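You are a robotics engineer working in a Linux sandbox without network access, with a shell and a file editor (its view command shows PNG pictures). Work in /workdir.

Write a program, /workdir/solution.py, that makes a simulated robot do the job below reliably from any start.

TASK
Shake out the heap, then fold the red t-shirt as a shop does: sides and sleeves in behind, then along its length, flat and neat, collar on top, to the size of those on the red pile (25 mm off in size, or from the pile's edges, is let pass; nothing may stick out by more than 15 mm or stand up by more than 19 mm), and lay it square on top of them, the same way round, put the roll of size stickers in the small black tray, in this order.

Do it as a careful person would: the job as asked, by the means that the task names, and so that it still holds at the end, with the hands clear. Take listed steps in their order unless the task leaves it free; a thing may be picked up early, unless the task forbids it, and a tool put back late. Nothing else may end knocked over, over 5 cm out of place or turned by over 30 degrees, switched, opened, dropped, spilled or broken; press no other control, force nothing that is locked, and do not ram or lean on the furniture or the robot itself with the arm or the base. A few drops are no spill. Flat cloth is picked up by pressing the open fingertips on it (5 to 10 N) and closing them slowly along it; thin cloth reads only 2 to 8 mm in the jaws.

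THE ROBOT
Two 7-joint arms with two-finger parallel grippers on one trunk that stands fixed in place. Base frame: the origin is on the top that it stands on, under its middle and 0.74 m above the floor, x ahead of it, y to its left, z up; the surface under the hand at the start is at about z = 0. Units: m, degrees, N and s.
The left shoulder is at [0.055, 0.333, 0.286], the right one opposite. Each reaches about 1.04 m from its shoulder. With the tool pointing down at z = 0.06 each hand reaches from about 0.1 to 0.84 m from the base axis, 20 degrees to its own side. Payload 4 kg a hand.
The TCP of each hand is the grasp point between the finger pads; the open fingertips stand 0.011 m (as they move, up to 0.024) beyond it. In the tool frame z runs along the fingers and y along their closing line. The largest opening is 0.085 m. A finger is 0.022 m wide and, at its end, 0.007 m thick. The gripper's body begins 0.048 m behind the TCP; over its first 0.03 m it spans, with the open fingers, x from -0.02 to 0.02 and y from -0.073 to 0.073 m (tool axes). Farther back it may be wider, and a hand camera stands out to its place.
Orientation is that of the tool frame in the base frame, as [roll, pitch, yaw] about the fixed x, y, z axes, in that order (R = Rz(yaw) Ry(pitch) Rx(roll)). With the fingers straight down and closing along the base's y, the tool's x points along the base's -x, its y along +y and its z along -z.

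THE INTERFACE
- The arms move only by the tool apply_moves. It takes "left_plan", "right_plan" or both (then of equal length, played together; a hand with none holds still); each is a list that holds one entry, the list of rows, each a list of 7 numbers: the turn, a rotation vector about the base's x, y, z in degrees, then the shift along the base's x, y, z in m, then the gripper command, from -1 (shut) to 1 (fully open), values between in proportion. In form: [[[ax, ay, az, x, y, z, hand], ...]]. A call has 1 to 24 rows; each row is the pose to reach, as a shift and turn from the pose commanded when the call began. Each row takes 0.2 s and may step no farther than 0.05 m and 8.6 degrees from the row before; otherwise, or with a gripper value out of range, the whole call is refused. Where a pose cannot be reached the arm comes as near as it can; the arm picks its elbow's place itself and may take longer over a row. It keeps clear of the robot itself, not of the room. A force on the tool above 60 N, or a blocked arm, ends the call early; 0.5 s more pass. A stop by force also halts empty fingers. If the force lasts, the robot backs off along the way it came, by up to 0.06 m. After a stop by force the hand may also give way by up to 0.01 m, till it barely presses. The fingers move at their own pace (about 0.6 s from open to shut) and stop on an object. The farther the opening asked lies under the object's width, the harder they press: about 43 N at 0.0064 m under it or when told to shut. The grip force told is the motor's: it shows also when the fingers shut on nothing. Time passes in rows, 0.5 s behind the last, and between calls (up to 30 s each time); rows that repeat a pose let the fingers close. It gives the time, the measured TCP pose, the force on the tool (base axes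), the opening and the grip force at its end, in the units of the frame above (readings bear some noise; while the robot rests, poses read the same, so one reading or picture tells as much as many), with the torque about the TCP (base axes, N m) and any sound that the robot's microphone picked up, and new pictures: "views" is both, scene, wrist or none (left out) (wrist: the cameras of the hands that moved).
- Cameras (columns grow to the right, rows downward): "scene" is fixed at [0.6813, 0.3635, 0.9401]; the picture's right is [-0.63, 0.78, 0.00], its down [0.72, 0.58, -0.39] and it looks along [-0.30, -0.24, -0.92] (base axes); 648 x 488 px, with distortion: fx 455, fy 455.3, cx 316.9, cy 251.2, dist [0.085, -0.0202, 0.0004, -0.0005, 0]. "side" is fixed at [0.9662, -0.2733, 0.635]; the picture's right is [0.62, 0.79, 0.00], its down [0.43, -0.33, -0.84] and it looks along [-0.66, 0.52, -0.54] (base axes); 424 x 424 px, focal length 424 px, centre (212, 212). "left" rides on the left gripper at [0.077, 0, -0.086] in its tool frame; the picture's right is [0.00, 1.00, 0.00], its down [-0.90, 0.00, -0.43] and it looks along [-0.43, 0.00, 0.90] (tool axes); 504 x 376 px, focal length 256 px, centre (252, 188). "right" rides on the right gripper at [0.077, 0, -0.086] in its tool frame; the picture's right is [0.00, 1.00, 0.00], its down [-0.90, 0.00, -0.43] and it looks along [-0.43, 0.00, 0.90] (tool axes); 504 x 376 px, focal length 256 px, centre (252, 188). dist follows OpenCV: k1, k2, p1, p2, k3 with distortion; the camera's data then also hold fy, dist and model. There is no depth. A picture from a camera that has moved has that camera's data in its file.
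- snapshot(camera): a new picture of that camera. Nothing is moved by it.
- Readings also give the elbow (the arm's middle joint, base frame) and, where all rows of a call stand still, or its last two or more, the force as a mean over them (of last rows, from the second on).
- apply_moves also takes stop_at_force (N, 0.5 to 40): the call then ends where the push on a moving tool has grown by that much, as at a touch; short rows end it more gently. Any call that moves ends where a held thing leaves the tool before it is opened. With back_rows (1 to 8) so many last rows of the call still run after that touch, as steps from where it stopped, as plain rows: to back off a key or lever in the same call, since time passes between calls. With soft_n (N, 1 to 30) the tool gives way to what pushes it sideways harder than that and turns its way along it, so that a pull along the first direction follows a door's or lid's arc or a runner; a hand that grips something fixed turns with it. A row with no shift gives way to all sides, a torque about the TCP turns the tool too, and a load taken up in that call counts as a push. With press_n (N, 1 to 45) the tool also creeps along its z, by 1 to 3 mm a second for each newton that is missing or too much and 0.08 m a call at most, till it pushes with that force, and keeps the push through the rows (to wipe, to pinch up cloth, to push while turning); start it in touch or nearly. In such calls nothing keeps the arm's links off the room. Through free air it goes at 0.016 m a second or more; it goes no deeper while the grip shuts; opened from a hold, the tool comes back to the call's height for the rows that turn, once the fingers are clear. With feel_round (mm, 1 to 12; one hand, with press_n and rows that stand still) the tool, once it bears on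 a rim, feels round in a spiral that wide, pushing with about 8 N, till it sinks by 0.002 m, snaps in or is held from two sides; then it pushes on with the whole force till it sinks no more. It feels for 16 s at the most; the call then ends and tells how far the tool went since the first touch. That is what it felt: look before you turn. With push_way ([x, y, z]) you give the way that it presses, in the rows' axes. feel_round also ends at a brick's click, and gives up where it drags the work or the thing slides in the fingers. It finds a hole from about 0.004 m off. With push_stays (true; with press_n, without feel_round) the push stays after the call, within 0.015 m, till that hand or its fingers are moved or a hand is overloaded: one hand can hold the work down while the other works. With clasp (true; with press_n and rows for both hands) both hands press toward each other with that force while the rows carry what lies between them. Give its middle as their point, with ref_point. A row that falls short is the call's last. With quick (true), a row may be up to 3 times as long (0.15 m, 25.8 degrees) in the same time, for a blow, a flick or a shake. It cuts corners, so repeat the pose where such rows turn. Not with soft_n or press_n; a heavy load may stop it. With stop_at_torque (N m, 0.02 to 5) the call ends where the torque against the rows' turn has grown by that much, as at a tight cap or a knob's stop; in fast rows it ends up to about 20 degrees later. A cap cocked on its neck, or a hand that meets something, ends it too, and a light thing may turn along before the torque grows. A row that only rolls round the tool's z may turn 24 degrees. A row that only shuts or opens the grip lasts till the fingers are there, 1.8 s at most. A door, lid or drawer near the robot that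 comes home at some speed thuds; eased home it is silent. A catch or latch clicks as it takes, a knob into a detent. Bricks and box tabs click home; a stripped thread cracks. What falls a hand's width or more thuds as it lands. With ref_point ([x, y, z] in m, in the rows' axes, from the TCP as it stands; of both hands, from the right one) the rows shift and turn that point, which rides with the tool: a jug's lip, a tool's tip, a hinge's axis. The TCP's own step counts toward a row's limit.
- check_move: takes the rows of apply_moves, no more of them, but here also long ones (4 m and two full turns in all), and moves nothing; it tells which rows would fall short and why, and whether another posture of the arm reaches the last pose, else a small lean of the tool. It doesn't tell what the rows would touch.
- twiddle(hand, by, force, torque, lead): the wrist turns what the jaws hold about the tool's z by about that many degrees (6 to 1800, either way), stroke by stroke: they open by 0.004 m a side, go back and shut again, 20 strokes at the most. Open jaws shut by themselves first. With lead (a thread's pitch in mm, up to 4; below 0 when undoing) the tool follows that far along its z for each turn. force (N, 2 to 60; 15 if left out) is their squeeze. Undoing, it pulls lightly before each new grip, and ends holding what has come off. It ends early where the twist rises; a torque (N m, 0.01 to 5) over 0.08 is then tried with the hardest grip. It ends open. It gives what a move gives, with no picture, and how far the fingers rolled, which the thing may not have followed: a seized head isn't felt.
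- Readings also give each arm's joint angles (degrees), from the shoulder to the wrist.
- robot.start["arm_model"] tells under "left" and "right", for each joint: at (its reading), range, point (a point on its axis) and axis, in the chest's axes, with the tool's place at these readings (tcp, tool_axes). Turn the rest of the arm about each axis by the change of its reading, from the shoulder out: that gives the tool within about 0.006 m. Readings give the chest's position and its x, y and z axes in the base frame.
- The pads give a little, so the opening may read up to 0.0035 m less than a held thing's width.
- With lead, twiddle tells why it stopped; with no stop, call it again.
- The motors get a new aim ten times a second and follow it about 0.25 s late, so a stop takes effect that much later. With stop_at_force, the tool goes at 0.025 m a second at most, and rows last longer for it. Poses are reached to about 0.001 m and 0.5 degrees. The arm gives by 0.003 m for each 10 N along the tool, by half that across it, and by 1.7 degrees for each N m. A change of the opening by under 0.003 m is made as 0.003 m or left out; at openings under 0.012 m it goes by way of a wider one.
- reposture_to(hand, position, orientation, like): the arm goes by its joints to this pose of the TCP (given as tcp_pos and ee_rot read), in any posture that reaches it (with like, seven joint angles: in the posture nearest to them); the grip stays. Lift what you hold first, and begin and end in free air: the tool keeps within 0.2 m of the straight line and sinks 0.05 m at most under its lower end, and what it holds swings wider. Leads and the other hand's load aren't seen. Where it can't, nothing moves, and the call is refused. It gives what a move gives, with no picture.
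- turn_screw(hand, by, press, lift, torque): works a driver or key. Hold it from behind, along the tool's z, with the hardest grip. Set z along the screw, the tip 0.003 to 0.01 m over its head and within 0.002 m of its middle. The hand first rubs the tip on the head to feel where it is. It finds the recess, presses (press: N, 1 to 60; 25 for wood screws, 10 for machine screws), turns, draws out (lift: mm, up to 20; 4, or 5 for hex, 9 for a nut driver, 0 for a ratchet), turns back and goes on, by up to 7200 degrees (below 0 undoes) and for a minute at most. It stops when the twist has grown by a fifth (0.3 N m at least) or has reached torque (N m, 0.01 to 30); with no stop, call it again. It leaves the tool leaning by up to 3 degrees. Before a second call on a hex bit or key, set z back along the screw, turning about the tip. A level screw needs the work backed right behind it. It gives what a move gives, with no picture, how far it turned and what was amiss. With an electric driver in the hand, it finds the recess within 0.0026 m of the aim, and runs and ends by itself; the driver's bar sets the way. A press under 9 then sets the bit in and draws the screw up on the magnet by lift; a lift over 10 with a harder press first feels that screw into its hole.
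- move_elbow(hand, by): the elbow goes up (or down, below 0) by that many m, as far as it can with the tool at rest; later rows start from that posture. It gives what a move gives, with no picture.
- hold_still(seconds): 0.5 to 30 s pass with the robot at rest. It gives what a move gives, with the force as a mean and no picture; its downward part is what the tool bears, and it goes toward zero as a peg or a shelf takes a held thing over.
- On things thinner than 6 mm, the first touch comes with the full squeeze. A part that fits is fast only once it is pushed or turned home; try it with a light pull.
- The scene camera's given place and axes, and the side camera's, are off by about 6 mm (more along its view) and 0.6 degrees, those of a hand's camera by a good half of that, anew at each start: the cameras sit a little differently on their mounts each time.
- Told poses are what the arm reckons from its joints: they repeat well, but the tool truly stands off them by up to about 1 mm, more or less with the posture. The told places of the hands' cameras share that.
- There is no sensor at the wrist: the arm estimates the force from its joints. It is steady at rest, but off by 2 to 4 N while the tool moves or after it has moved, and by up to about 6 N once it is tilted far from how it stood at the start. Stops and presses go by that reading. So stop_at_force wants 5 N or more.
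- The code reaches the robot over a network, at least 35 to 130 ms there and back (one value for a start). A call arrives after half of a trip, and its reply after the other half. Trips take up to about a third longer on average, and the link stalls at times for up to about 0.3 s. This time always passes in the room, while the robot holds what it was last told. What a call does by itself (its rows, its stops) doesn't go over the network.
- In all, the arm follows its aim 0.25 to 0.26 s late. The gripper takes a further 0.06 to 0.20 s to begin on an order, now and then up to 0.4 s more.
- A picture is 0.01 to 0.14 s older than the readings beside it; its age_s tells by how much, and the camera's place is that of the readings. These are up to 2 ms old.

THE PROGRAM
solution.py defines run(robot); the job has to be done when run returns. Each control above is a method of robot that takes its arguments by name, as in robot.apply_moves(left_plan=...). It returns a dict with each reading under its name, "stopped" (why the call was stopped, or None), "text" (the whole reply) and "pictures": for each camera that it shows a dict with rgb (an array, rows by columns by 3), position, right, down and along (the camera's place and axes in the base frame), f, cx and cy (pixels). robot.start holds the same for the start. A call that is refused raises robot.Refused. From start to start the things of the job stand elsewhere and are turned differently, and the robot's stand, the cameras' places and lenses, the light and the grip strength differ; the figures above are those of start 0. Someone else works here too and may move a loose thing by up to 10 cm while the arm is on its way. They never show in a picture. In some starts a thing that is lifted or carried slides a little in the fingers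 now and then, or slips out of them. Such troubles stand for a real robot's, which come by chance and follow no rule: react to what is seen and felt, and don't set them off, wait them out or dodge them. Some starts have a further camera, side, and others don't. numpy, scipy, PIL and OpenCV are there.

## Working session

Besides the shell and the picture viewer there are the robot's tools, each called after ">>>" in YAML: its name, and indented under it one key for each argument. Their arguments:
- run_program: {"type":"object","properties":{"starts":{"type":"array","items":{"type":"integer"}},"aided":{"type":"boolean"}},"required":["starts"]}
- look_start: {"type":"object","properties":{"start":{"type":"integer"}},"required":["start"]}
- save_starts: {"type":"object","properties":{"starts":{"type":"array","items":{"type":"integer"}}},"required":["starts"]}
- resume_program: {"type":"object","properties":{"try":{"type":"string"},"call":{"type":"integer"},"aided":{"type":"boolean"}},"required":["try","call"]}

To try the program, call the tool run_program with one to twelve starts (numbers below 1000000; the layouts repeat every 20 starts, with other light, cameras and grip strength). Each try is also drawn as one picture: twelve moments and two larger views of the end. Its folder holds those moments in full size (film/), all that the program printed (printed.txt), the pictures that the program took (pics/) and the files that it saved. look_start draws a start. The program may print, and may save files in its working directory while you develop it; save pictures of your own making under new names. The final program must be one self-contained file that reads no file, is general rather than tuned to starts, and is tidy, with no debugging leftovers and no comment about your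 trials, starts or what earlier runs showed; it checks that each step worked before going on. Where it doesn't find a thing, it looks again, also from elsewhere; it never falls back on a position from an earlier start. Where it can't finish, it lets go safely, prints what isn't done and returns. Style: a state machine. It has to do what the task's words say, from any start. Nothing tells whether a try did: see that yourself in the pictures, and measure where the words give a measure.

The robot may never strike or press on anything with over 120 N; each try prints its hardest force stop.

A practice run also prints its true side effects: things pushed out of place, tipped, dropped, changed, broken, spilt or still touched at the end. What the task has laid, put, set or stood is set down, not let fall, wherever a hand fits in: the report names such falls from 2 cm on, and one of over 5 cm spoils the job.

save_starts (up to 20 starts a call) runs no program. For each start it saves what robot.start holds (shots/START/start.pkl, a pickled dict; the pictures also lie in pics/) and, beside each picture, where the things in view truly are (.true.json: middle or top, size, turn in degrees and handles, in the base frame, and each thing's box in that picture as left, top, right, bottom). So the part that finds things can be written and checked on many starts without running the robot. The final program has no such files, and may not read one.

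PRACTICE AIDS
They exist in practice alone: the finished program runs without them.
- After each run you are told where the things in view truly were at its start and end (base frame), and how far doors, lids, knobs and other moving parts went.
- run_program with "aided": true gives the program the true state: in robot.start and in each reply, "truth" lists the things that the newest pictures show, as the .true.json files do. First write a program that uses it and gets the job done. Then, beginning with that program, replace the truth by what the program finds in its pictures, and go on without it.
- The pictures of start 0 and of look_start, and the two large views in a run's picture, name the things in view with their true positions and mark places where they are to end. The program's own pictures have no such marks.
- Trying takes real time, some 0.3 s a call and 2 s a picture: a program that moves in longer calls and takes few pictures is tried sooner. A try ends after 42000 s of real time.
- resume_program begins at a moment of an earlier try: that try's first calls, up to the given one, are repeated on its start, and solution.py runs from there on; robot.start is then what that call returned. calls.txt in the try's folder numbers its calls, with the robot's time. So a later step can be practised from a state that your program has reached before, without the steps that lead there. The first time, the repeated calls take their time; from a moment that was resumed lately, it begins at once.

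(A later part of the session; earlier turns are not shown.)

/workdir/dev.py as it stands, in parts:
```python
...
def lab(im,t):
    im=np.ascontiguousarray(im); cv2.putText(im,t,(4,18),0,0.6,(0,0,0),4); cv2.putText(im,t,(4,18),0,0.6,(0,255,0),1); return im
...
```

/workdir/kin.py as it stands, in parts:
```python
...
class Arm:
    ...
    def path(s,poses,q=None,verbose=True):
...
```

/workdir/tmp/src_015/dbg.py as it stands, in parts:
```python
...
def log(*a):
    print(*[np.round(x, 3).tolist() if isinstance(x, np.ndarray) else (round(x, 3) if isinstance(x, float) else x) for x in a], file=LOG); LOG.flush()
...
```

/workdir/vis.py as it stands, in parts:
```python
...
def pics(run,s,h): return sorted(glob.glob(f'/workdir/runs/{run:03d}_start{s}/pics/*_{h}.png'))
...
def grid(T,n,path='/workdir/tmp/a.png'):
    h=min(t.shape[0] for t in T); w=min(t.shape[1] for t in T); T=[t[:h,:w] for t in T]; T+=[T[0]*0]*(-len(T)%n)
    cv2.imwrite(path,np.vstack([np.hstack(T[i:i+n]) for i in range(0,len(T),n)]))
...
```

View /workdir/runs/015_start48/film.png

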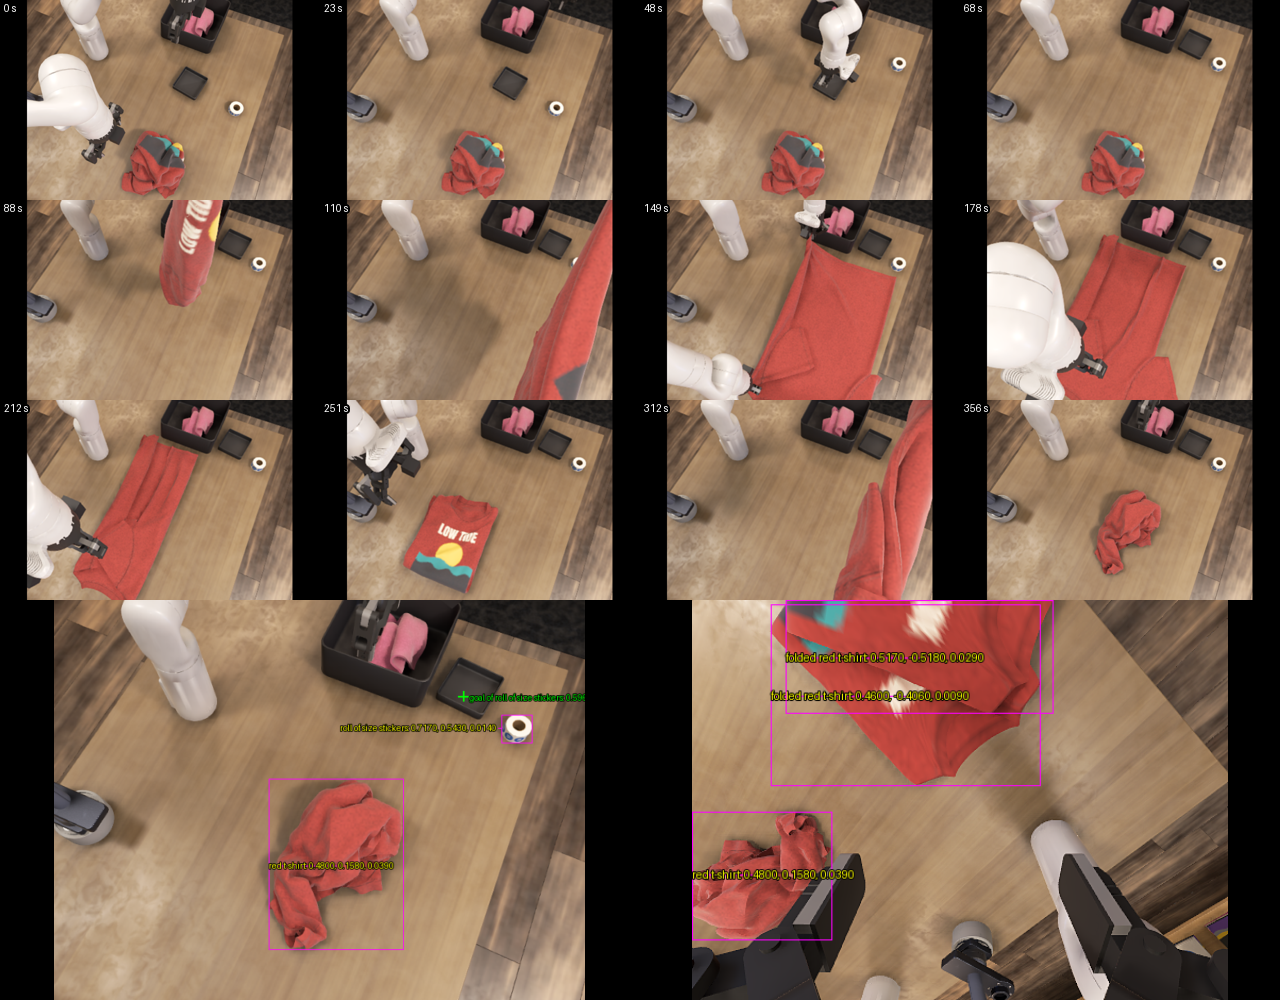

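```bash
cd /workdir; python - <<'E'
from vis import *
T=[]
for f in pics(15,48,'right'):
    T.append(lab(cv2.resize(cv2.imread(f)[:,:,::-1],(336,250)).copy(),os.path.basename(f)[:3]))
grid(T[:16],4)
E
grep -n "! move\|^pinched\|^dragged\|^laid\|^tent\|^on its\|^trailing\|^hung" runs/015_start48/log.txt | cut -c1-170 | head -24
```

```text
14:pinched t=81.8 real=625 ('l', [0.359, 0.555, 0.381], [-0.1, -0.5, 0.5], 0.0852, 35) ('r', [0.433, -0.122, 0.004], [1.9, -1.1, 7.5], 0.0052, -28) 
16:trailing t=94.0 real=1377 ('l', [0.416, 0.197, 0.377], [-0.1, -1.5, 0.6], 0.0852, 0) ('r', [0.401, -0.382, 0.331], [-0.5, -0.4, 0.7], 0.0048, -35) 
18:pinched t=103.5 real=1956 ('l', [0.543, 0.203, -0.0], [-2.7, 1.4, 6.8], 0.004, -38) ('r', [0.401, -0.381, 0.331], [0.1, -0.5, 0.7], 0.0048, -35) 
21:laid t=116.3 real=2830 ('l', [0.249, 0.395, 0.046], [-1.6, -1.3, 1.5], 0.0036, -30) ('r', [0.249, -0.338, 0.065], [-0.2, -1.3, 1.9], 0.0044, -32) 
27:pinched t=139.4 real=4119 ('l', [0.249, 0.396, 0.046], [-1.2, -1.6, 1.3], 0.0036, -30) ('r', [0.556, -0.094, 0.003], [-1.5, 0.2, 7.1], 0.0072, 8) 
29:tent t=143.0 real=4297 ('l', [0.669, 0.472, 0.68], [-0.2, -2.0, -0.3], 0.0036, -42) ('r', [0.669, -0.145, 0.597], [0.3, -0.1, -0.2], 0.0032, 20) 
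30:on its front t=149.2 real=4598 ('l', [0.35, 0.474, 0.088], [0.3, -1.7, 0.4], 0.0036, -44) ('r', [0.371, -0.146, 0.008], [2.0, 1.0, 2.8], 0.0028, 15) 
35:pinched t=162.9 real=5580 ('l', [0.398, 0.463, 0.005], [-2.8, 1.6, 8.0], 0.0048, -21) ('r', [0.371, -0.146, 0.008], [1.4, 0.9, 3.2], 0.0028, 15) 
36:hung t=167.2 real=5805 ('l', [0.66, 0.486, 0.31], [-0.4, -2.5, 0.6], 0.004, -24) ('r', [0.661, -0.145, 0.31], [0.5, 1.7, 1.3], 0.0028, 22) 
37:laid again t=170.8 real=6084 ('l', [0.24, 0.486, 0.008], [0.2, -0.9, 0.4], 0.004, -11) ('r', [0.239, -0.146, 0.009], [0.5, 2.3, 2.7], 0.0028, 8) 
45:pinched t=195.6 real=6424 ('l', [0.572, 0.462, 0.001], [0.1, 0.1, 6.7], 0.0028, -58) ('r', [0.737, -0.025, 0.151], [0.2, -0.6, 0.8], 0.0852, 17) 
46:pinched t=200.2 real=6736 ('l', [0.572, 0.462, 0.001], [0.3, 0.0, 6.8], 0.0028, -58) ('r', [0.724, -0.03, 0.004], [0.4, -1.4, 6.0], 0.0032, 15) 
55:pinched t=224.3 real=7627 ('l', [0.454, -0.148, 0.004], [-1.0, 1.2, 10.7], 0.004, -34) ('r', [0.247, -0.132, 0.004], [1.5, -3.4, 7.7], 0.0068, -8) 
57:dragged t=228.4 real=7976 ('l', [0.463, -0.498, 0.062], [-2.6, 1.5, 1.3], 0.0036, -34) ('r', [0.249, -0.485, 0.068], [0.8, 1.0, 1.7], 0.002, -3) 
77:pinched t=284.8 real=9058 ('l', [0.361, 0.554, 0.38], [-0.2, 0.1, 1.5], 0.0848, -42) ('r', [0.474, 0.201, 0.005], [-0.4, -0.4, 7.1], 0.0044, -39) 
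80:trailing t=300.0 real=9773 ('l', [0.416, 0.197, 0.376], [-0.2, -0.2, 0.7], 0.0848, -22) ('r', [0.4, -0.381, 0.331], [0.0, 0.1, 0.4], 0.0044, -46) 
82:pinched t=309.3 real=10206 ('l', [0.44, 0.039, 0.003], [-0.6, 0.8, 7.3], 0.0036, -29) ('r', [0.4, -0.381, 0.331], [-0.4, 0.2, 1.3], 0.0044, -46) 
85:laid t=320.9 real=10572 ('l', [0.25, 0.395, 0.04], [0.1, -1.8, 0.2], 0.0036, -17) ('r', [0.251, -0.338, 0.059], [-0.2, 1.1, 2.2], 0.004, -33) 
```

View /workdir/tmp/a.png

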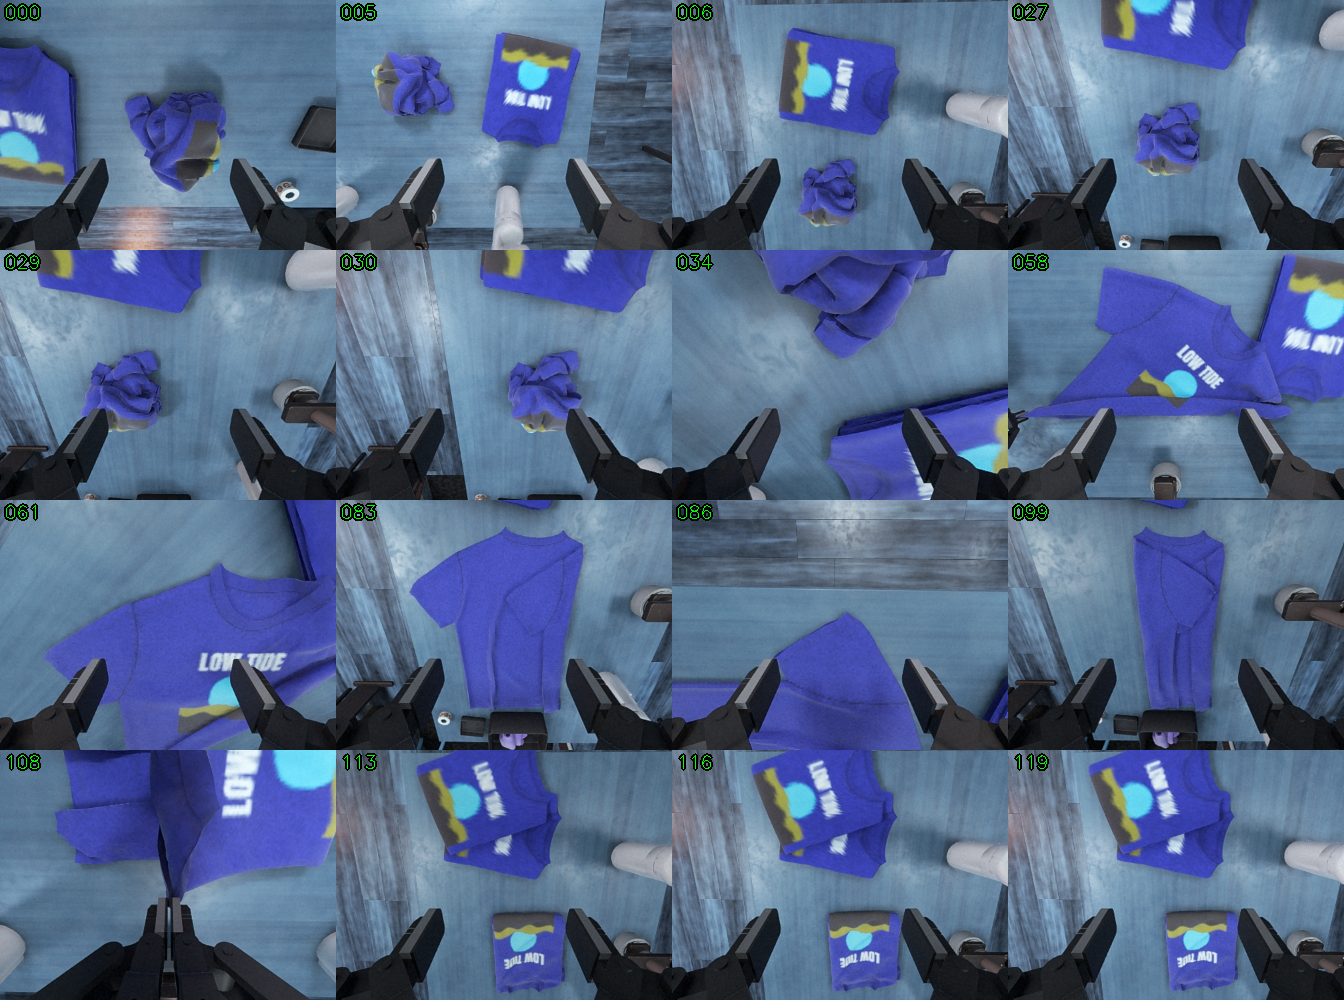

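```bash
cd /workdir; sed -n '/^== fold_length/,/^== give_up/p' runs/015_start59/log.txt | cut -c1-230 | head -30; python vis3.py 015 packet 40 41 45 47 49 50 54 56 57 59
```

```text
== fold_length
unwinding left [23.2, 7.9, 62.1, 76.5, -7.1, 99.7, -52.6]
sides in t=240.3 real=7998 ('l', [0.373, 0.496, 0.421], [-0.3, 0.6, -0.4], 0.0851, 2) ('r', [0.38, 0.016, 0.419], [-0.1, 0.9, 0.3], 0.0851, 8) 
strip [0.377, 0.255] 89.845 0.688 0.257 top [0.329, 0.341, 0.339, 0.332, 0.327, 0.327, 0.329, 0.338, 0.329] near [0.138, 0.136, 0.131, 0.129, 0.126, 0.126, 0.127, 0.127, 0.127, 0.129, 0.135, 0.141, 0.15] far [0.126, 0.129, 0.129, 
room -0.031
edge grips ('left', [0.48, -0.055], 181, [-10.0, -0.0]) ('right', [0.265, -0.055], -179, [14.0, 0.0]) 0.038
pinched t=248.6 real=8246 ('l', [0.48, -0.039, 0.006], [1.0, -2.0, 7.2], 0.0044, -26) ('r', [0.266, -0.036, 0.006], [1.0, -1.3, 7.4], 0.0022, 8) 
held at {'left': array([ 0.04882425, -0.11066768]), 'right': array([0.05455861, 0.10966675])} fold 0.381 drag 0.372 neck [0.373, -0.089] hem [0.364, 0.599]
dragged t=252.5 real=8519 ('l', [0.487, -0.438, 0.065], [-1.4, -0.9, -0.6], 0.0041, -26) ('r', [0.268, -0.438, 0.068], [0.0, -0.2, 0.6], 0.0019, -25) 
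hem corner [0.49, 0.225] [0.48, 0.191]
turned over t=259.4 real=8971 ('l', [0.469, 0.237, 0.019], [0.6, -1.2, 0.9], 0.0041, -22) ('r', [0.249, 0.226, 0.018], [1.0, -0.2, 2.8], 0.0019, -38) 
let go t=261.7 real=9090 ('l', [0.468, 0.258, 0.089], [0.7, 0.3, -0.4], 0.03, -28) ('r', [0.248, 0.246, 0.088], [0.2, 0.4, -0.2], 0.03, -40) 
== stack
unwinding left [5.3, 0.1, -47.1, 81.5, 9.4, 90.9, -51.8]
pile again (array([0.00037049, 0.00103459]), -0.12660707442704222, np.float64(0.34616000000000025), np.float64(0.27100000000000035))
packet [0.363, 0.079] -86.631 0.331 0.27 sun [0.046, 0.017] -86.598 stray 0.004 ink 0.013
   edge 0 [0.145, 0.149, 0.152, 0.142, 0.141, 0.149, 0.165, 0.15, 0.134] [0.154, 0.161, 0.163, 0.165, 0.167, 0.168, 0.165, 0.167, 0.167]
   edge 1 [0.137, 0.135, 0.129, 0.135, 0.134, 0.133, 0.138, 0.14] [0.092, 0.13, 0.133, 0.133, 0.134, 0.136, 0.137, 0.137, 0.135]
folded t=270.1 real=9233 ('l', [0.31, 0.086, 0.426], [1.4, 0.0, -1.5], 0.0851, -47) ('r', [0.475, -0.241, 0.462], [0.1, 1.0, 0.2], 0.0851, -9) 
edge grips ('left', [0.479, 0.197], 93, [-13.0, -1.0]) ('right', [0.231, 0.182], -267, [13.0, 9.0]) 0.055
pinched t=278.9 real=9478 ('l', [0.453, 0.195, 0.007], [2.1, 1.3, 6.9], 0.0063, -55) ('r', [0.257, 0.184, 0.004], [-0.9, 0.1, 3.6], 0.0048, 10) 
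edge grips ('right', [0.235, 0.182], -267, [17.0, 9.0]) 0.063
pinched t=287.2 real=10004 ('l', [0.453, 0.195, 0.007], [2.0, 1.3, 6.9], 0.0063, -55) ('r', [0.266, 0.184, 0.005], [1.4, 0.6, 2.5], 0.0052, 29) 
edge grips ('right', [0.239, 0.183], -267, [15.0, 9.0]) 0.071
pinched t=295.0 real=10374 ('l', [0.453, 0.195, 0.007], [2.0, 1.2, 6.8], 0.0063, -55) ('r', [0.273, 0.185, 0.004], [0.3, -0.2, 4.3], 0.0056, 27) 
stack {'left': array([-0.11074085,  0.10899965]), 'right': array([-0.11090631, -0.09679615])} 69.953 [0.712, -0.332] [0.407, -0.254]
peeled t=298.1 real=10498 ('l', [0.481, -0.079, 0.292], [-0.4, 0.1, -1.2], 0.0052, -55) ('r', [0.277, -0.092, 0.296], [0.6, 1.1, 1.1], 0.0056, 40) 
over the pile t=303.1 real=10660 ('l', [0.742, -0.228, 0.352], [-0.6, -2.1, -3.1], 0.0052, -50) ('r', [0.683, -0.425, 0.35], [0.0, -0.7, 0.9], 0.0052, 82) 
on the pile t=306.6 real=10787 ('l', [0.439, -0.149, 0.055], [1.2, -0.9, 1.2], 0.0048, -46) ('r', [0.38, -0.346, 0.055], [0.4, 0.0, 1.4], 0.0052, 85) 
let go t=309.5 real=10843 ('l', [0.446, -0.125, 0.124], [0.6, -0.8, -0.4], 0.04, -49) ('r', [0.371, -0.371, 0.125], [-0.7, -0.3, 0.4], 0.04, 76) 
```

View /workdir/tmp/a.png

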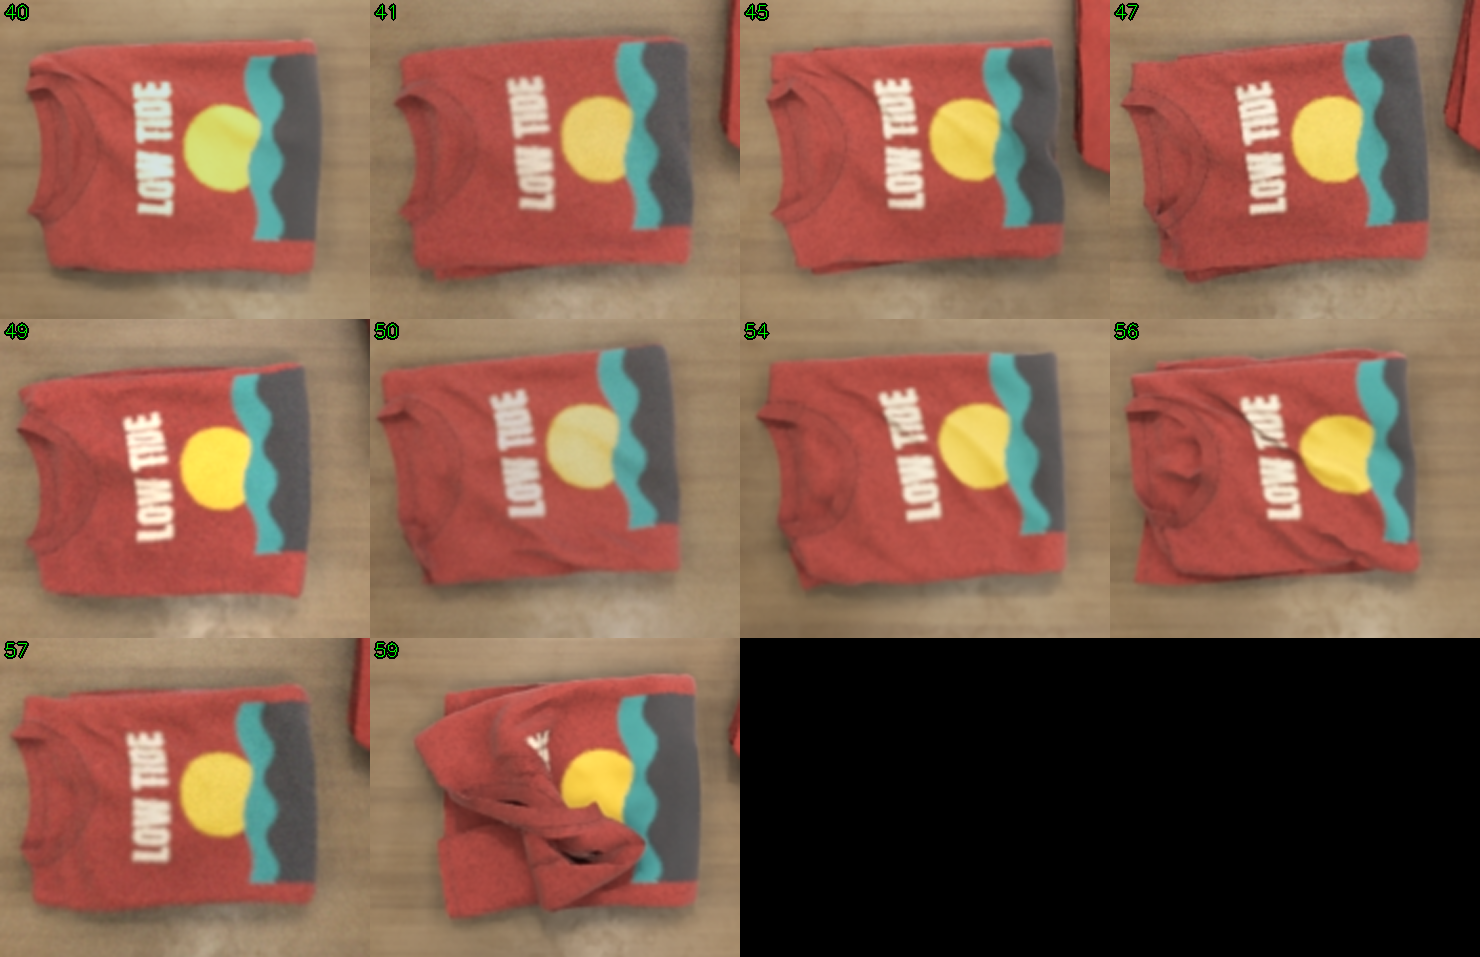

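```bash
cd /workdir; python - <<'E'
import re,glob
for f in sorted(glob.glob('runs/01[45]_*/log.txt')):
    t=open(f).read()
    if '== fold_length' not in t: continue
    t=t[t.index('== fold_length'):]
    W=lambda tag:[re.findall(r"\], ([0-9.]+), -?\d+\)",l) for l in t.split('== stack')[0].split('\n') if l.startswith(tag+' t=')]
    g=lambda p:(re.search(p,t) or [0,''])[1]
    hc=[float(x) for x in re.findall(r'-?\d\.\d+',g(r'hem corner (.*)'))]
    held=re.findall(r'-?\d\.\d+',g(r"held at (.*) fold"))
    print(f[5:16],'room',g(r'room (\S+)'),'pin',' '.join('/'.join(w) for w in W('pinched')),'over','/'.join((W('turned over') or [[]])[0]),'held',[round(float(x),3) for x in held[::2]],'drag',g(r' drag (\S+)'),'hem d',[round(hc[2]-hc[0],3),round(hc[3]-hc[1],3)] if len(hc)==4 else None,'pk',g(r'\npacket \S+ \S+ (.*?) stray'))
E
```

```text
014_start24 room 0.005 pin 0.0019/0.0011 0.0048/0.0037 over 0.0048/0.0037 held [0.05, 0.067] drag 0.22 hem d [-0.004, -0.03] pk -90.009 0.362 0.251 sun [0.061, 0.018] -84.941
014_start25 room 0.062 pin 0.0043/0.0072 over 0.0043/0.0036 held [0.04, 0.05] drag 0.433 hem d [-0.01, -0.04] pk 
014_start26 room 0.029 pin 0.0056/0.0048 over 0.0028/0.0048 held [0.035, 0.064] drag 0.323 hem d [0.001, -0.042] pk -89.104 0.362 0.261 sun [0.064, 0.023] -85.433
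014_start31 room 0.036 pin 0.0039/0.0 0.0039/0.0031 over 0.0045/0.0031 held [0.043, 0.061] drag 0.251 hem d [0.034, -0.034] pk -83.824 0.338 0.263 sun [0.068, 0.013] -81.221
014_start32 room 0.027 pin 0.0028/0.0008 0.0028/0.0056 over 0.0024/0.0032 held [0.044, 0.065] drag 0.259 hem d [0.0, -0.018] pk -91.612 0.359 0.25 sun [0.066, 0.018] -85.481
014_start33 room 0.036 pin 0.0044/0.0056 over 0.0036/0.0048 held [0.04, 0.054] drag 0.322 hem d [0.035, -0.042] pk -88.255 0.349 0.253 sun [0.06, 0.02] -85.991
014_start34 room -0.007 pin 0.0025/0.0032 0.0/0.0032 0.0044/0.0032 over 0.004/0.0032 held [0.054, 0.062] drag 0.211 hem d [-0.014, -0.027] pk -89.582 0.357 0.252 sun [0.064, 0.03] -86.473
014_start35 room 0.031 pin 0.0071/0.0053 over 0.0056/0.0043 held [0.039, 0.058] drag 0.284 hem d [0.005, -0.039] pk -86.337 0.353 0.254 sun [0.052, 0.026] -83.962
014_start38 room 0.032 pin 0.0042/0.0046 over 0.0034/0.0019 held [0.036, 0.063] drag 0.262 hem d [0.028, -0.018] pk -88.129 0.342 0.254 sun [0.076, 0.029] -81.277
015_start40 room 0.032 pin 0.003/0.0053 over 0.003/0.0027 held [0.043, 0.058] drag 0.299 hem d [0.012, -0.029] pk -89.952 0.348 0.271 sun [0.058, 0.014] -87.811
015_start41 room 0.034 pin 0.0051/0.002 over 0.0047/0.0023 held [0.043, 0.065] drag 0.388 hem d [0.004, -0.035] pk -87.754 0.348 0.269 sun [0.062, 0.018] -85.107
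015_start45 room 0.03 pin 0.0037/0.0051 over 0.0037/0.002 held [0.043, 0.057] drag 0.399 hem d [0.015, -0.042] pk -87.86 0.345 0.259 sun [0.06, 0.016] -83.226
015_start47 room 0.017 pin 0.0061/0.0065 over 0.0031/0.0037 held [0.035, 0.059] drag 0.395 hem d [-0.013, -0.039] pk -85.527 0.35 0.26 sun [0.06, 0.018] -82.304
015_start48 room 0.017 pin 0.004/0.0068 over 0.0036/0.002 held [0.04, 0.059] drag 0.323 hem d [0.015, -0.028] pk 
015_start49 room 0.043 pin 0.0048/0.0053 over 0.0045/0.0028 held [0.045, 0.069] drag 0.363 hem d [-0.004, -0.021] pk -89.698 0.346 0.272 sun [0.06, 0.016] -82.336
015_start50 room 0.045 pin 0.0063/0.0028 over 0.0038/0.0028 held [0.037, 0.061] drag 0.316 hem d [0.027, -0.04] pk -85.956 0.348 0.262 sun [0.064, 0.022] -80.296
015_start54 room 0.004 pin 0.0024/0.0024 over 0.0024/0.0024 held [0.042, 0.066] drag 0.213 hem d [0.025, -0.024] pk -87.459 0.356 0.267 sun [0.076, 0.025] -79.788
015_start56 room 0.034 pin 0.0037/0.0044 over 0.0032/0.0021 held [0.038, 0.053] drag 0.305 hem d [0.016, -0.024] pk -85.258 0.337 0.263 sun [0.081, 0.012] -82.123
015_start57 room 0.017 pin 0.0059/0.0043 over 0.0037/0.0043 held [0.043, 0.054] drag 0.401 hem d [-0.012, -0.034] pk -87.697 0.354 0.257 sun [0.059, 0.004] -85.643
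015_start59 room -0.031 pin 0.0044/0.0022 over 0.0041/0.0019 held [0.049, 0.055] drag 0.372 hem d [-0.01, -0.034] pk -86.631 0.331 0.27 sun [0.046, 0.017] -86.598
```

```bash
cd /workdir; sed -n '/^== gather/,$p' runs/015_start42/log.txt | grep -v "^unwinding\|^edge grips" | sed -E 's/ real=[0-9]+//' | cut -c1-215
```

```text
== gather
lobes [[0.578, 0.192], [0.592, -0.012], [0.42, 0.158], [0.478, -0.03]]
tip [0.578, 0.192] [0.575, 0.195] [-0.437, -0.899] -120.425 [2.026, 3.449]
pinched t=81.4 ('l', [0.361, 0.649, 0.381], [-1.5, -0.3, -0.1], 0.0851, -19) ('r', [0.563, 0.179, 0.004], [-2.5, 0.2, 6.8], 0.009, -37) 
== shake
trailing t=97.5 ('l', [0.415, 0.282, 0.376], [-1.3, -0.3, 0.1], 0.0851, -23) ('r', [0.4, -0.3, 0.329], [-0.7, -0.2, -1.2], 0.0048, -32) 
tip [0.369, 0.241] [0.384, 0.249] [-0.019, -1.0] 83.346 [0.0, 0.0]
pinched t=110.2 ('l', [0.383, 0.231, 0.003], [-1.7, 0.1, 6.3], 0.008, -21) ('r', [0.4, -0.3, 0.329], [-0.3, 0.0, -0.8], 0.0048, -32) 
== spread
stretched t=116.2 ('l', [0.653, 0.534, 0.6], [-2.9, -5.5, -2.1], 0.0045, -23) ('r', [0.653, -0.209, 0.601], [1.2, 4.1, -0.6], 0.0048, -30) 
  ! move False ['left', 'right'] t=118.5 stopped in row 6 (left hand): the arm was blocked; the commanded pose is now the measured one ['stopped in row 6 (left hand): the arm was blocked; the commanded pose is now t
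TROUBLE the cloth has slipped from the fingers
== start_over
== shake
trailing t=136.9 ('l', [0.401, 0.594, 0.42], [-1.2, -0.2, -1.2], 0.0038, -6) ('r', [0.416, 0.054, 0.377], [0.7, -0.8, 0.8], 0.0851, 24) 
tip [0.418, 0.083] [0.42, 0.079] [-0.012, 1.0] -82.875 [0.0, 0.0]
pinched t=150.4 ('l', [0.401, 0.594, 0.42], [-1.1, 0.0, -0.9], 0.0038, -6) ('r', [0.42, 0.099, 0.001], [-1.5, -1.2, 8.1], 0.0045, -52) 
== spread
stretched t=156.5 ('l', [0.651, 0.536, 0.599], [-2.5, -3.3, -1.8], 0.0038, -8) ('r', [0.652, -0.21, 0.6], [1.6, 1.2, -1.2], 0.0038, -58) 
laid t=163.2 ('l', [0.258, 0.538, 0.028], [0.4, -1.3, -0.9], 0.0038, -6) ('r', [0.25, -0.201, 0.066], [-0.2, -0.4, 0.4], 0.0038, -52) 
== take_shoulder
diagonal t=177.0 ('l', [0.258, 0.538, 0.028], [0.3, -1.3, -0.8], 0.0038, -6) ('r', [0.422, 0.101, 0.375], [-0.2, 1.1, 0.8], 0.0851, 21) 
diagonal fit [0.506, -0.051] 139.912 0.003 True
shoulder [0.562, 0.09] 0.002 -220.088 [0.0, 0.0]
pinched t=188.7 ('l', [0.258, 0.538, 0.028], [0.4, -1.3, -0.7], 0.0038, -6) ('r', [0.563, 0.092, 0.002], [-0.8, -0.9, 7.0], 0.0051, 22) 
== turn_over
tent t=192.2 ('l', [0.672, 0.588, 0.681], [-3.6, -7.1, -2.4], 0.0038, -18) ('r', [0.669, -0.024, 0.597], [2.0, 4.3, 1.2], 0.0032, 34) 
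on its front t=198.0 ('l', [0.348, 0.594, 0.092], [-0.9, -4.0, -1.4], 0.0038, -18) ('r', [0.372, -0.026, 0.012], [-1.5, 4.3, 0.9], 0.0032, 26) 
== fold_near
corner over t=212.2 ('l', [0.459, 0.524, 0.397], [-1.1, -0.8, -1.1], 0.0851, 4) ('r', [0.37, -0.029, 0.01], [-0.2, 1.1, 0.5], 0.0032, 27) 
TROUBLE the shirt does not lie on its front
== start_over
== shake
trailing t=230.5 ('l', [0.414, 0.281, 0.377], [-1.4, 0.0, -1.0], 0.0851, -11) ('r', [0.401, -0.299, 0.331], [0.1, 1.4, -1.7], 0.0029, 21) 
tip [0.432, 0.264] [0.436, 0.262] [-0.167, -0.986] 83.346 [0.0, 0.0]
pinched t=238.6 ('l', [0.436, 0.243, 0.002], [0.7, 0.7, 7.9], 0.0032, -25) ('r', [0.401, -0.299, 0.331], [-0.8, 1.7, -2.3], 0.0029, 21) 
== spread
stretched t=244.7 ('l', [0.652, 0.534, 0.599], [-1.2, -5.0, -1.9], 0.0029, -32) ('r', [0.652, -0.21, 0.6], [-0.1, 5.2, -1.5], 0.0029, 18) 
laid t=251.6 ('l', [0.252, 0.534, 0.037], [-1.1, -1.1, 0.0], 0.0029, -21) ('r', [0.257, -0.2, 0.047], [-0.2, 1.3, 0.1], 0.0029, 10) 
== take_shoulder
diagonal t=257.1 ('l', [0.252, 0.534, 0.037], [-0.8, -0.2, -0.4], 0.0029, -21) ('r', [0.422, 0.106, 0.376], [-0.9, 0.6, -0.7], 0.0851, -12) 
diagonal fit [0.421, -0.069] 144.564 0.012 False
TROUBLE the shirt does not lie spread between a cuff and its hem
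== start_over
== shake
trailing t=275.6 ('l', [0.399, 0.595, 0.42], [-0.3, -0.2, -0.4], 0.0029, -23) ('r', [0.414, 0.053, 0.376], [0.1, 0.5, -0.9], 0.0851, -17) 
tip [0.59, 0.103] [0.591, 0.099] [-0.338, 0.941] -82.875 [0.0, 0.0]
pinched t=289.8 ('l', [0.399, 0.595, 0.42], [-0.8, -0.3, -0.5], 0.0029, -23) ('r', [0.586, 0.117, 0.003], [0.4, 1.2, 6.8], 0.0077, -38) 
== spread
stretched t=295.2 ('l', [0.653, 0.535, 0.6], [-2.6, -2.5, -2.6], 0.0029, -27) ('r', [0.653, -0.21, 0.6], [0.3, 3.3, -0.5], 0.0045, -43) 
laid t=301.7 ('l', [0.25, 0.535, 0.049], [-0.4, 0.3, 0.4], 0.0029, -16) ('r', [0.25, -0.201, 0.068], [-0.8, -0.4, 0.0], 0.0045, -32) 
== take_shoulder
diagonal t=311.2 ('l', [0.251, 0.534, 0.049], [-0.6, 0.4, 0.1], 0.0029, -16) ('r', [0.418, 0.103, 0.376], [0.3, 0.5, -0.1], 0.0851, 21) 
diagonal fit [0.525, -0.07] 142.097 0.003 False
TROUBLE the shirt was lifted by its other sleeve
== give_up
== leave
```

View /workdir/runs/015_start42/film.png

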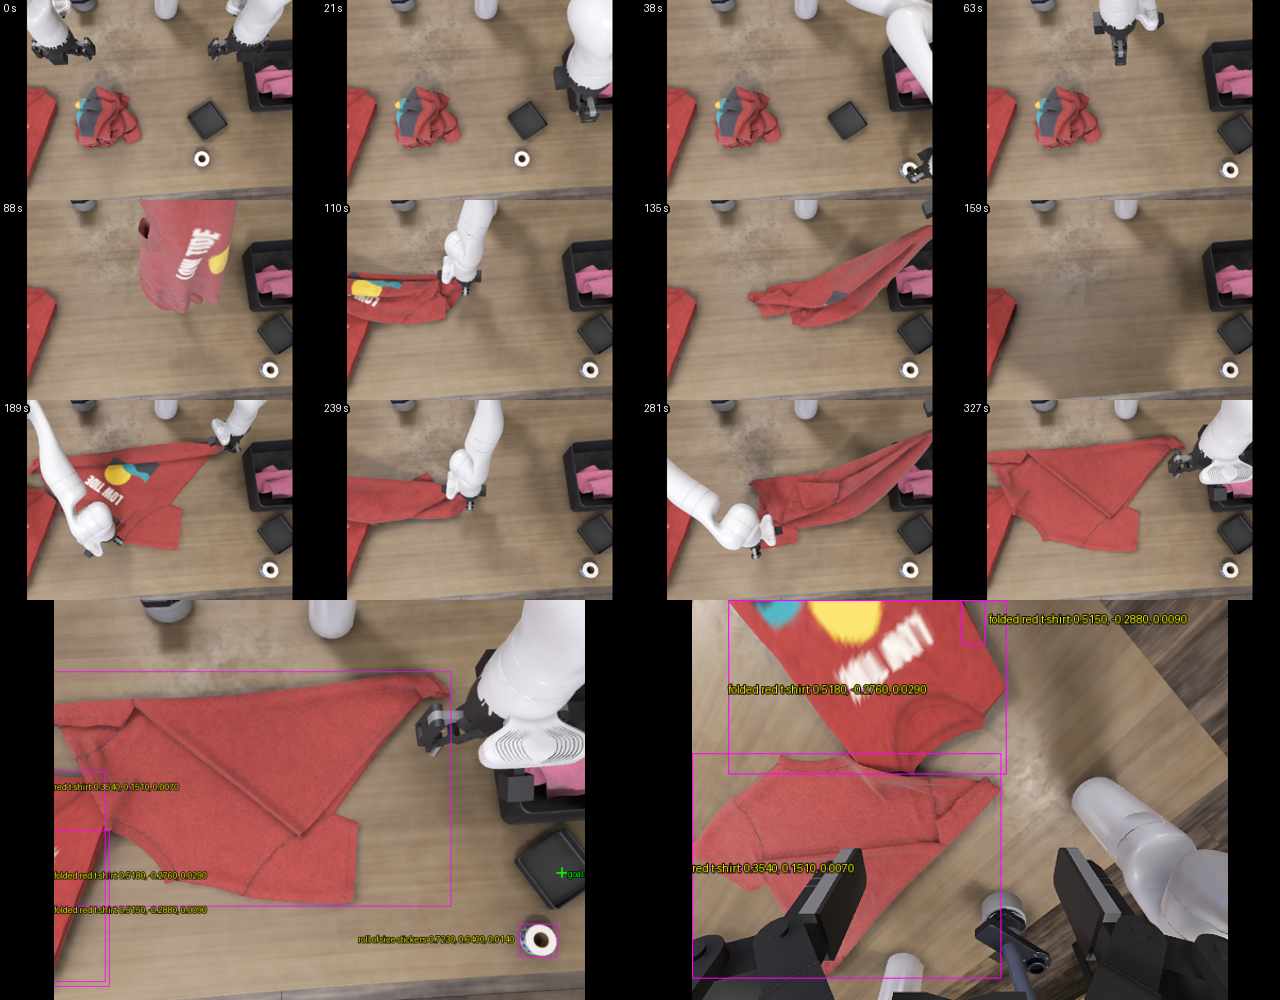

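```bash
cd /workdir; grep "t=118.5" runs/015_start42/log.txt | sed -E "s/.*\] \[-?[0-9]/&/" | cut -c200-520; grep -h "blocked" runs/01[245]*/log.txt | sed -E "s/; the commanded.*one'\]//" | cut -c1-260; grep -h "^tent" runs/015*/log.txt | cut -c1-150 | sed -E 's/ real=[0-9]+//'; python - <<'E'
from vis import *
F=[f for f in sorted(glob.glob('runs/015_start42/pics/*t.png')) if 35<int(os.path.basename(f)[:3])<90]
grid([lab(cv2.imread(f)[:,:,::-1].copy()[:,:,::-1].copy(),os.path.basename(f)[:9]) for f in F][:9],3)
E
```

```text
ed pose is now the measured one'] [-21.1, 36.6, -20.3, 30.4, 17.7, 66.1, 80.3] [1.2, 35.3, -29.9, 27.5, 25.0, 72.5, 54.1]
  ! move False ['left', 'right'] t=325.2 stopped in row 6 (left hand): the arm was blocked [-22.9, 40.8, -31.7, 29.7, 28.1, 67.5, 76.4] [-2.5, 38.3, -48.1, 24.8, 41.4, 75.9, 52.6]
  ! move False ['left', 'right'] t=236.4 stopped in row 8 (right hand): the arm was blocked (hand on the other arm) [-4.5, 4.6, -45.5, 91.1, 9.4, 77.6, -45.6] [32.7, 21.9, -38.0, 67.2, 9.3, 97.5, -116.5]
  ! move False ['left'] t=260.7 stopped in row 1 (left hand): the arm was blocked (arm near the other arm) [-118.8, -71.1, -156.7, 36.7, -25.9, 77.6, -45.9]
  ! move False ['left', 'right'] t=118.5 stopped in row 6 (left hand): the arm was blocked [-21.1, 36.6, -20.3, 30.4, 17.7, 66.1, 80.3] [1.2, 35.3, -29.9, 27.5, 25.0, 72.5, 54.1]
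tent t=140.7 ('l', [0.675, 0.455, 0.679], [1.0, -3.6, 3.5], 0.0034, -71) ('r', [0.674, -0.164, 0.595], [-0.6, 2.3, 1.0], 0.0027, 20) 
tent t=134.4 ('l', [0.679, 0.548, 0.681], [-2.7, -5.0, 0.9], 0.0043, -31) ('r', [0.678, -0.068, 0.598], [-3.1, 1.9, 0.7], 0.0031, 23) 
tent t=192.2 ('l', [0.672, 0.588, 0.681], [-3.6, -7.1, -2.4], 0.0038, -18) ('r', [0.669, -0.024, 0.597], [2.0, 4.3, 1.2], 0.0032, 34) 
tent t=134.5 ('l', [0.677, 0.638, 0.679], [0.9, 0.0, -3.2], 0.0037, -59) ('r', [0.677, 0.017, 0.594], [-0.4, -2.4, -0.9], 0.0031, -14) 
tent t=140.1 ('l', [0.683, 0.568, 0.678], [-0.1, -1.8, -1.8], 0.0037, -55) ('r', [0.682, -0.051, 0.596], [0.6, 1.6, -0.7], 0.0031, -18) 
tent t=143.0 ('l', [0.669, 0.472, 0.68], [-0.2, -2.0, -0.3], 0.0036, -42) ('r', [0.669, -0.145, 0.597], [0.3, -0.1, -0.2], 0.0032, 20) 
tent t=137.5 ('l', [0.672, 0.549, 0.68], [-0.9, 0.1, 0.8], 0.0031, -55) ('r', [0.671, -0.069, 0.597], [1.6, -1.1, 1.0], 0.0036, 36) 
tent t=151.7 ('l', [0.68, 0.464, 0.679], [0.3, -1.0, 1.3], 0.0038, -42) ('r', [0.679, -0.153, 0.598], [1.6, -0.5, 1.0], 0.0032, 22) 
tent t=131.7 ('l', [0.58, 0.372, 0.679], [-0.2, -3.1, 0.5], 0.0041, -44) ('r', [0.579, -0.245, 0.596], [0.5, 0.5, -2.5], 0.0037, 21) 
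tent t=136.3 ('l', [0.677, 0.455, 0.681], [0.5, -3.5, 4.6], 0.0048, -41) ('r', [0.675, -0.16, 0.598], [1.8, 2.5, 0.0], 0.0028, 21) 
tent t=148.0 ('l', [0.675, 0.569, 0.679], [1.8, -4.3, -2.4], 0.0043, -57) ('r', [0.674, -0.046, 0.595], [-0.4, 3.1, -1.9], 0.0043, 34) 
tent t=163.4 ('l', [0.682, 0.573, 0.681], [0.8, 0.6, -2.4], 0.0041, -54) ('r', [0.681, -0.045, 0.595], [-0.7, -1.0, 0.9], 0.0037, -17) 
```

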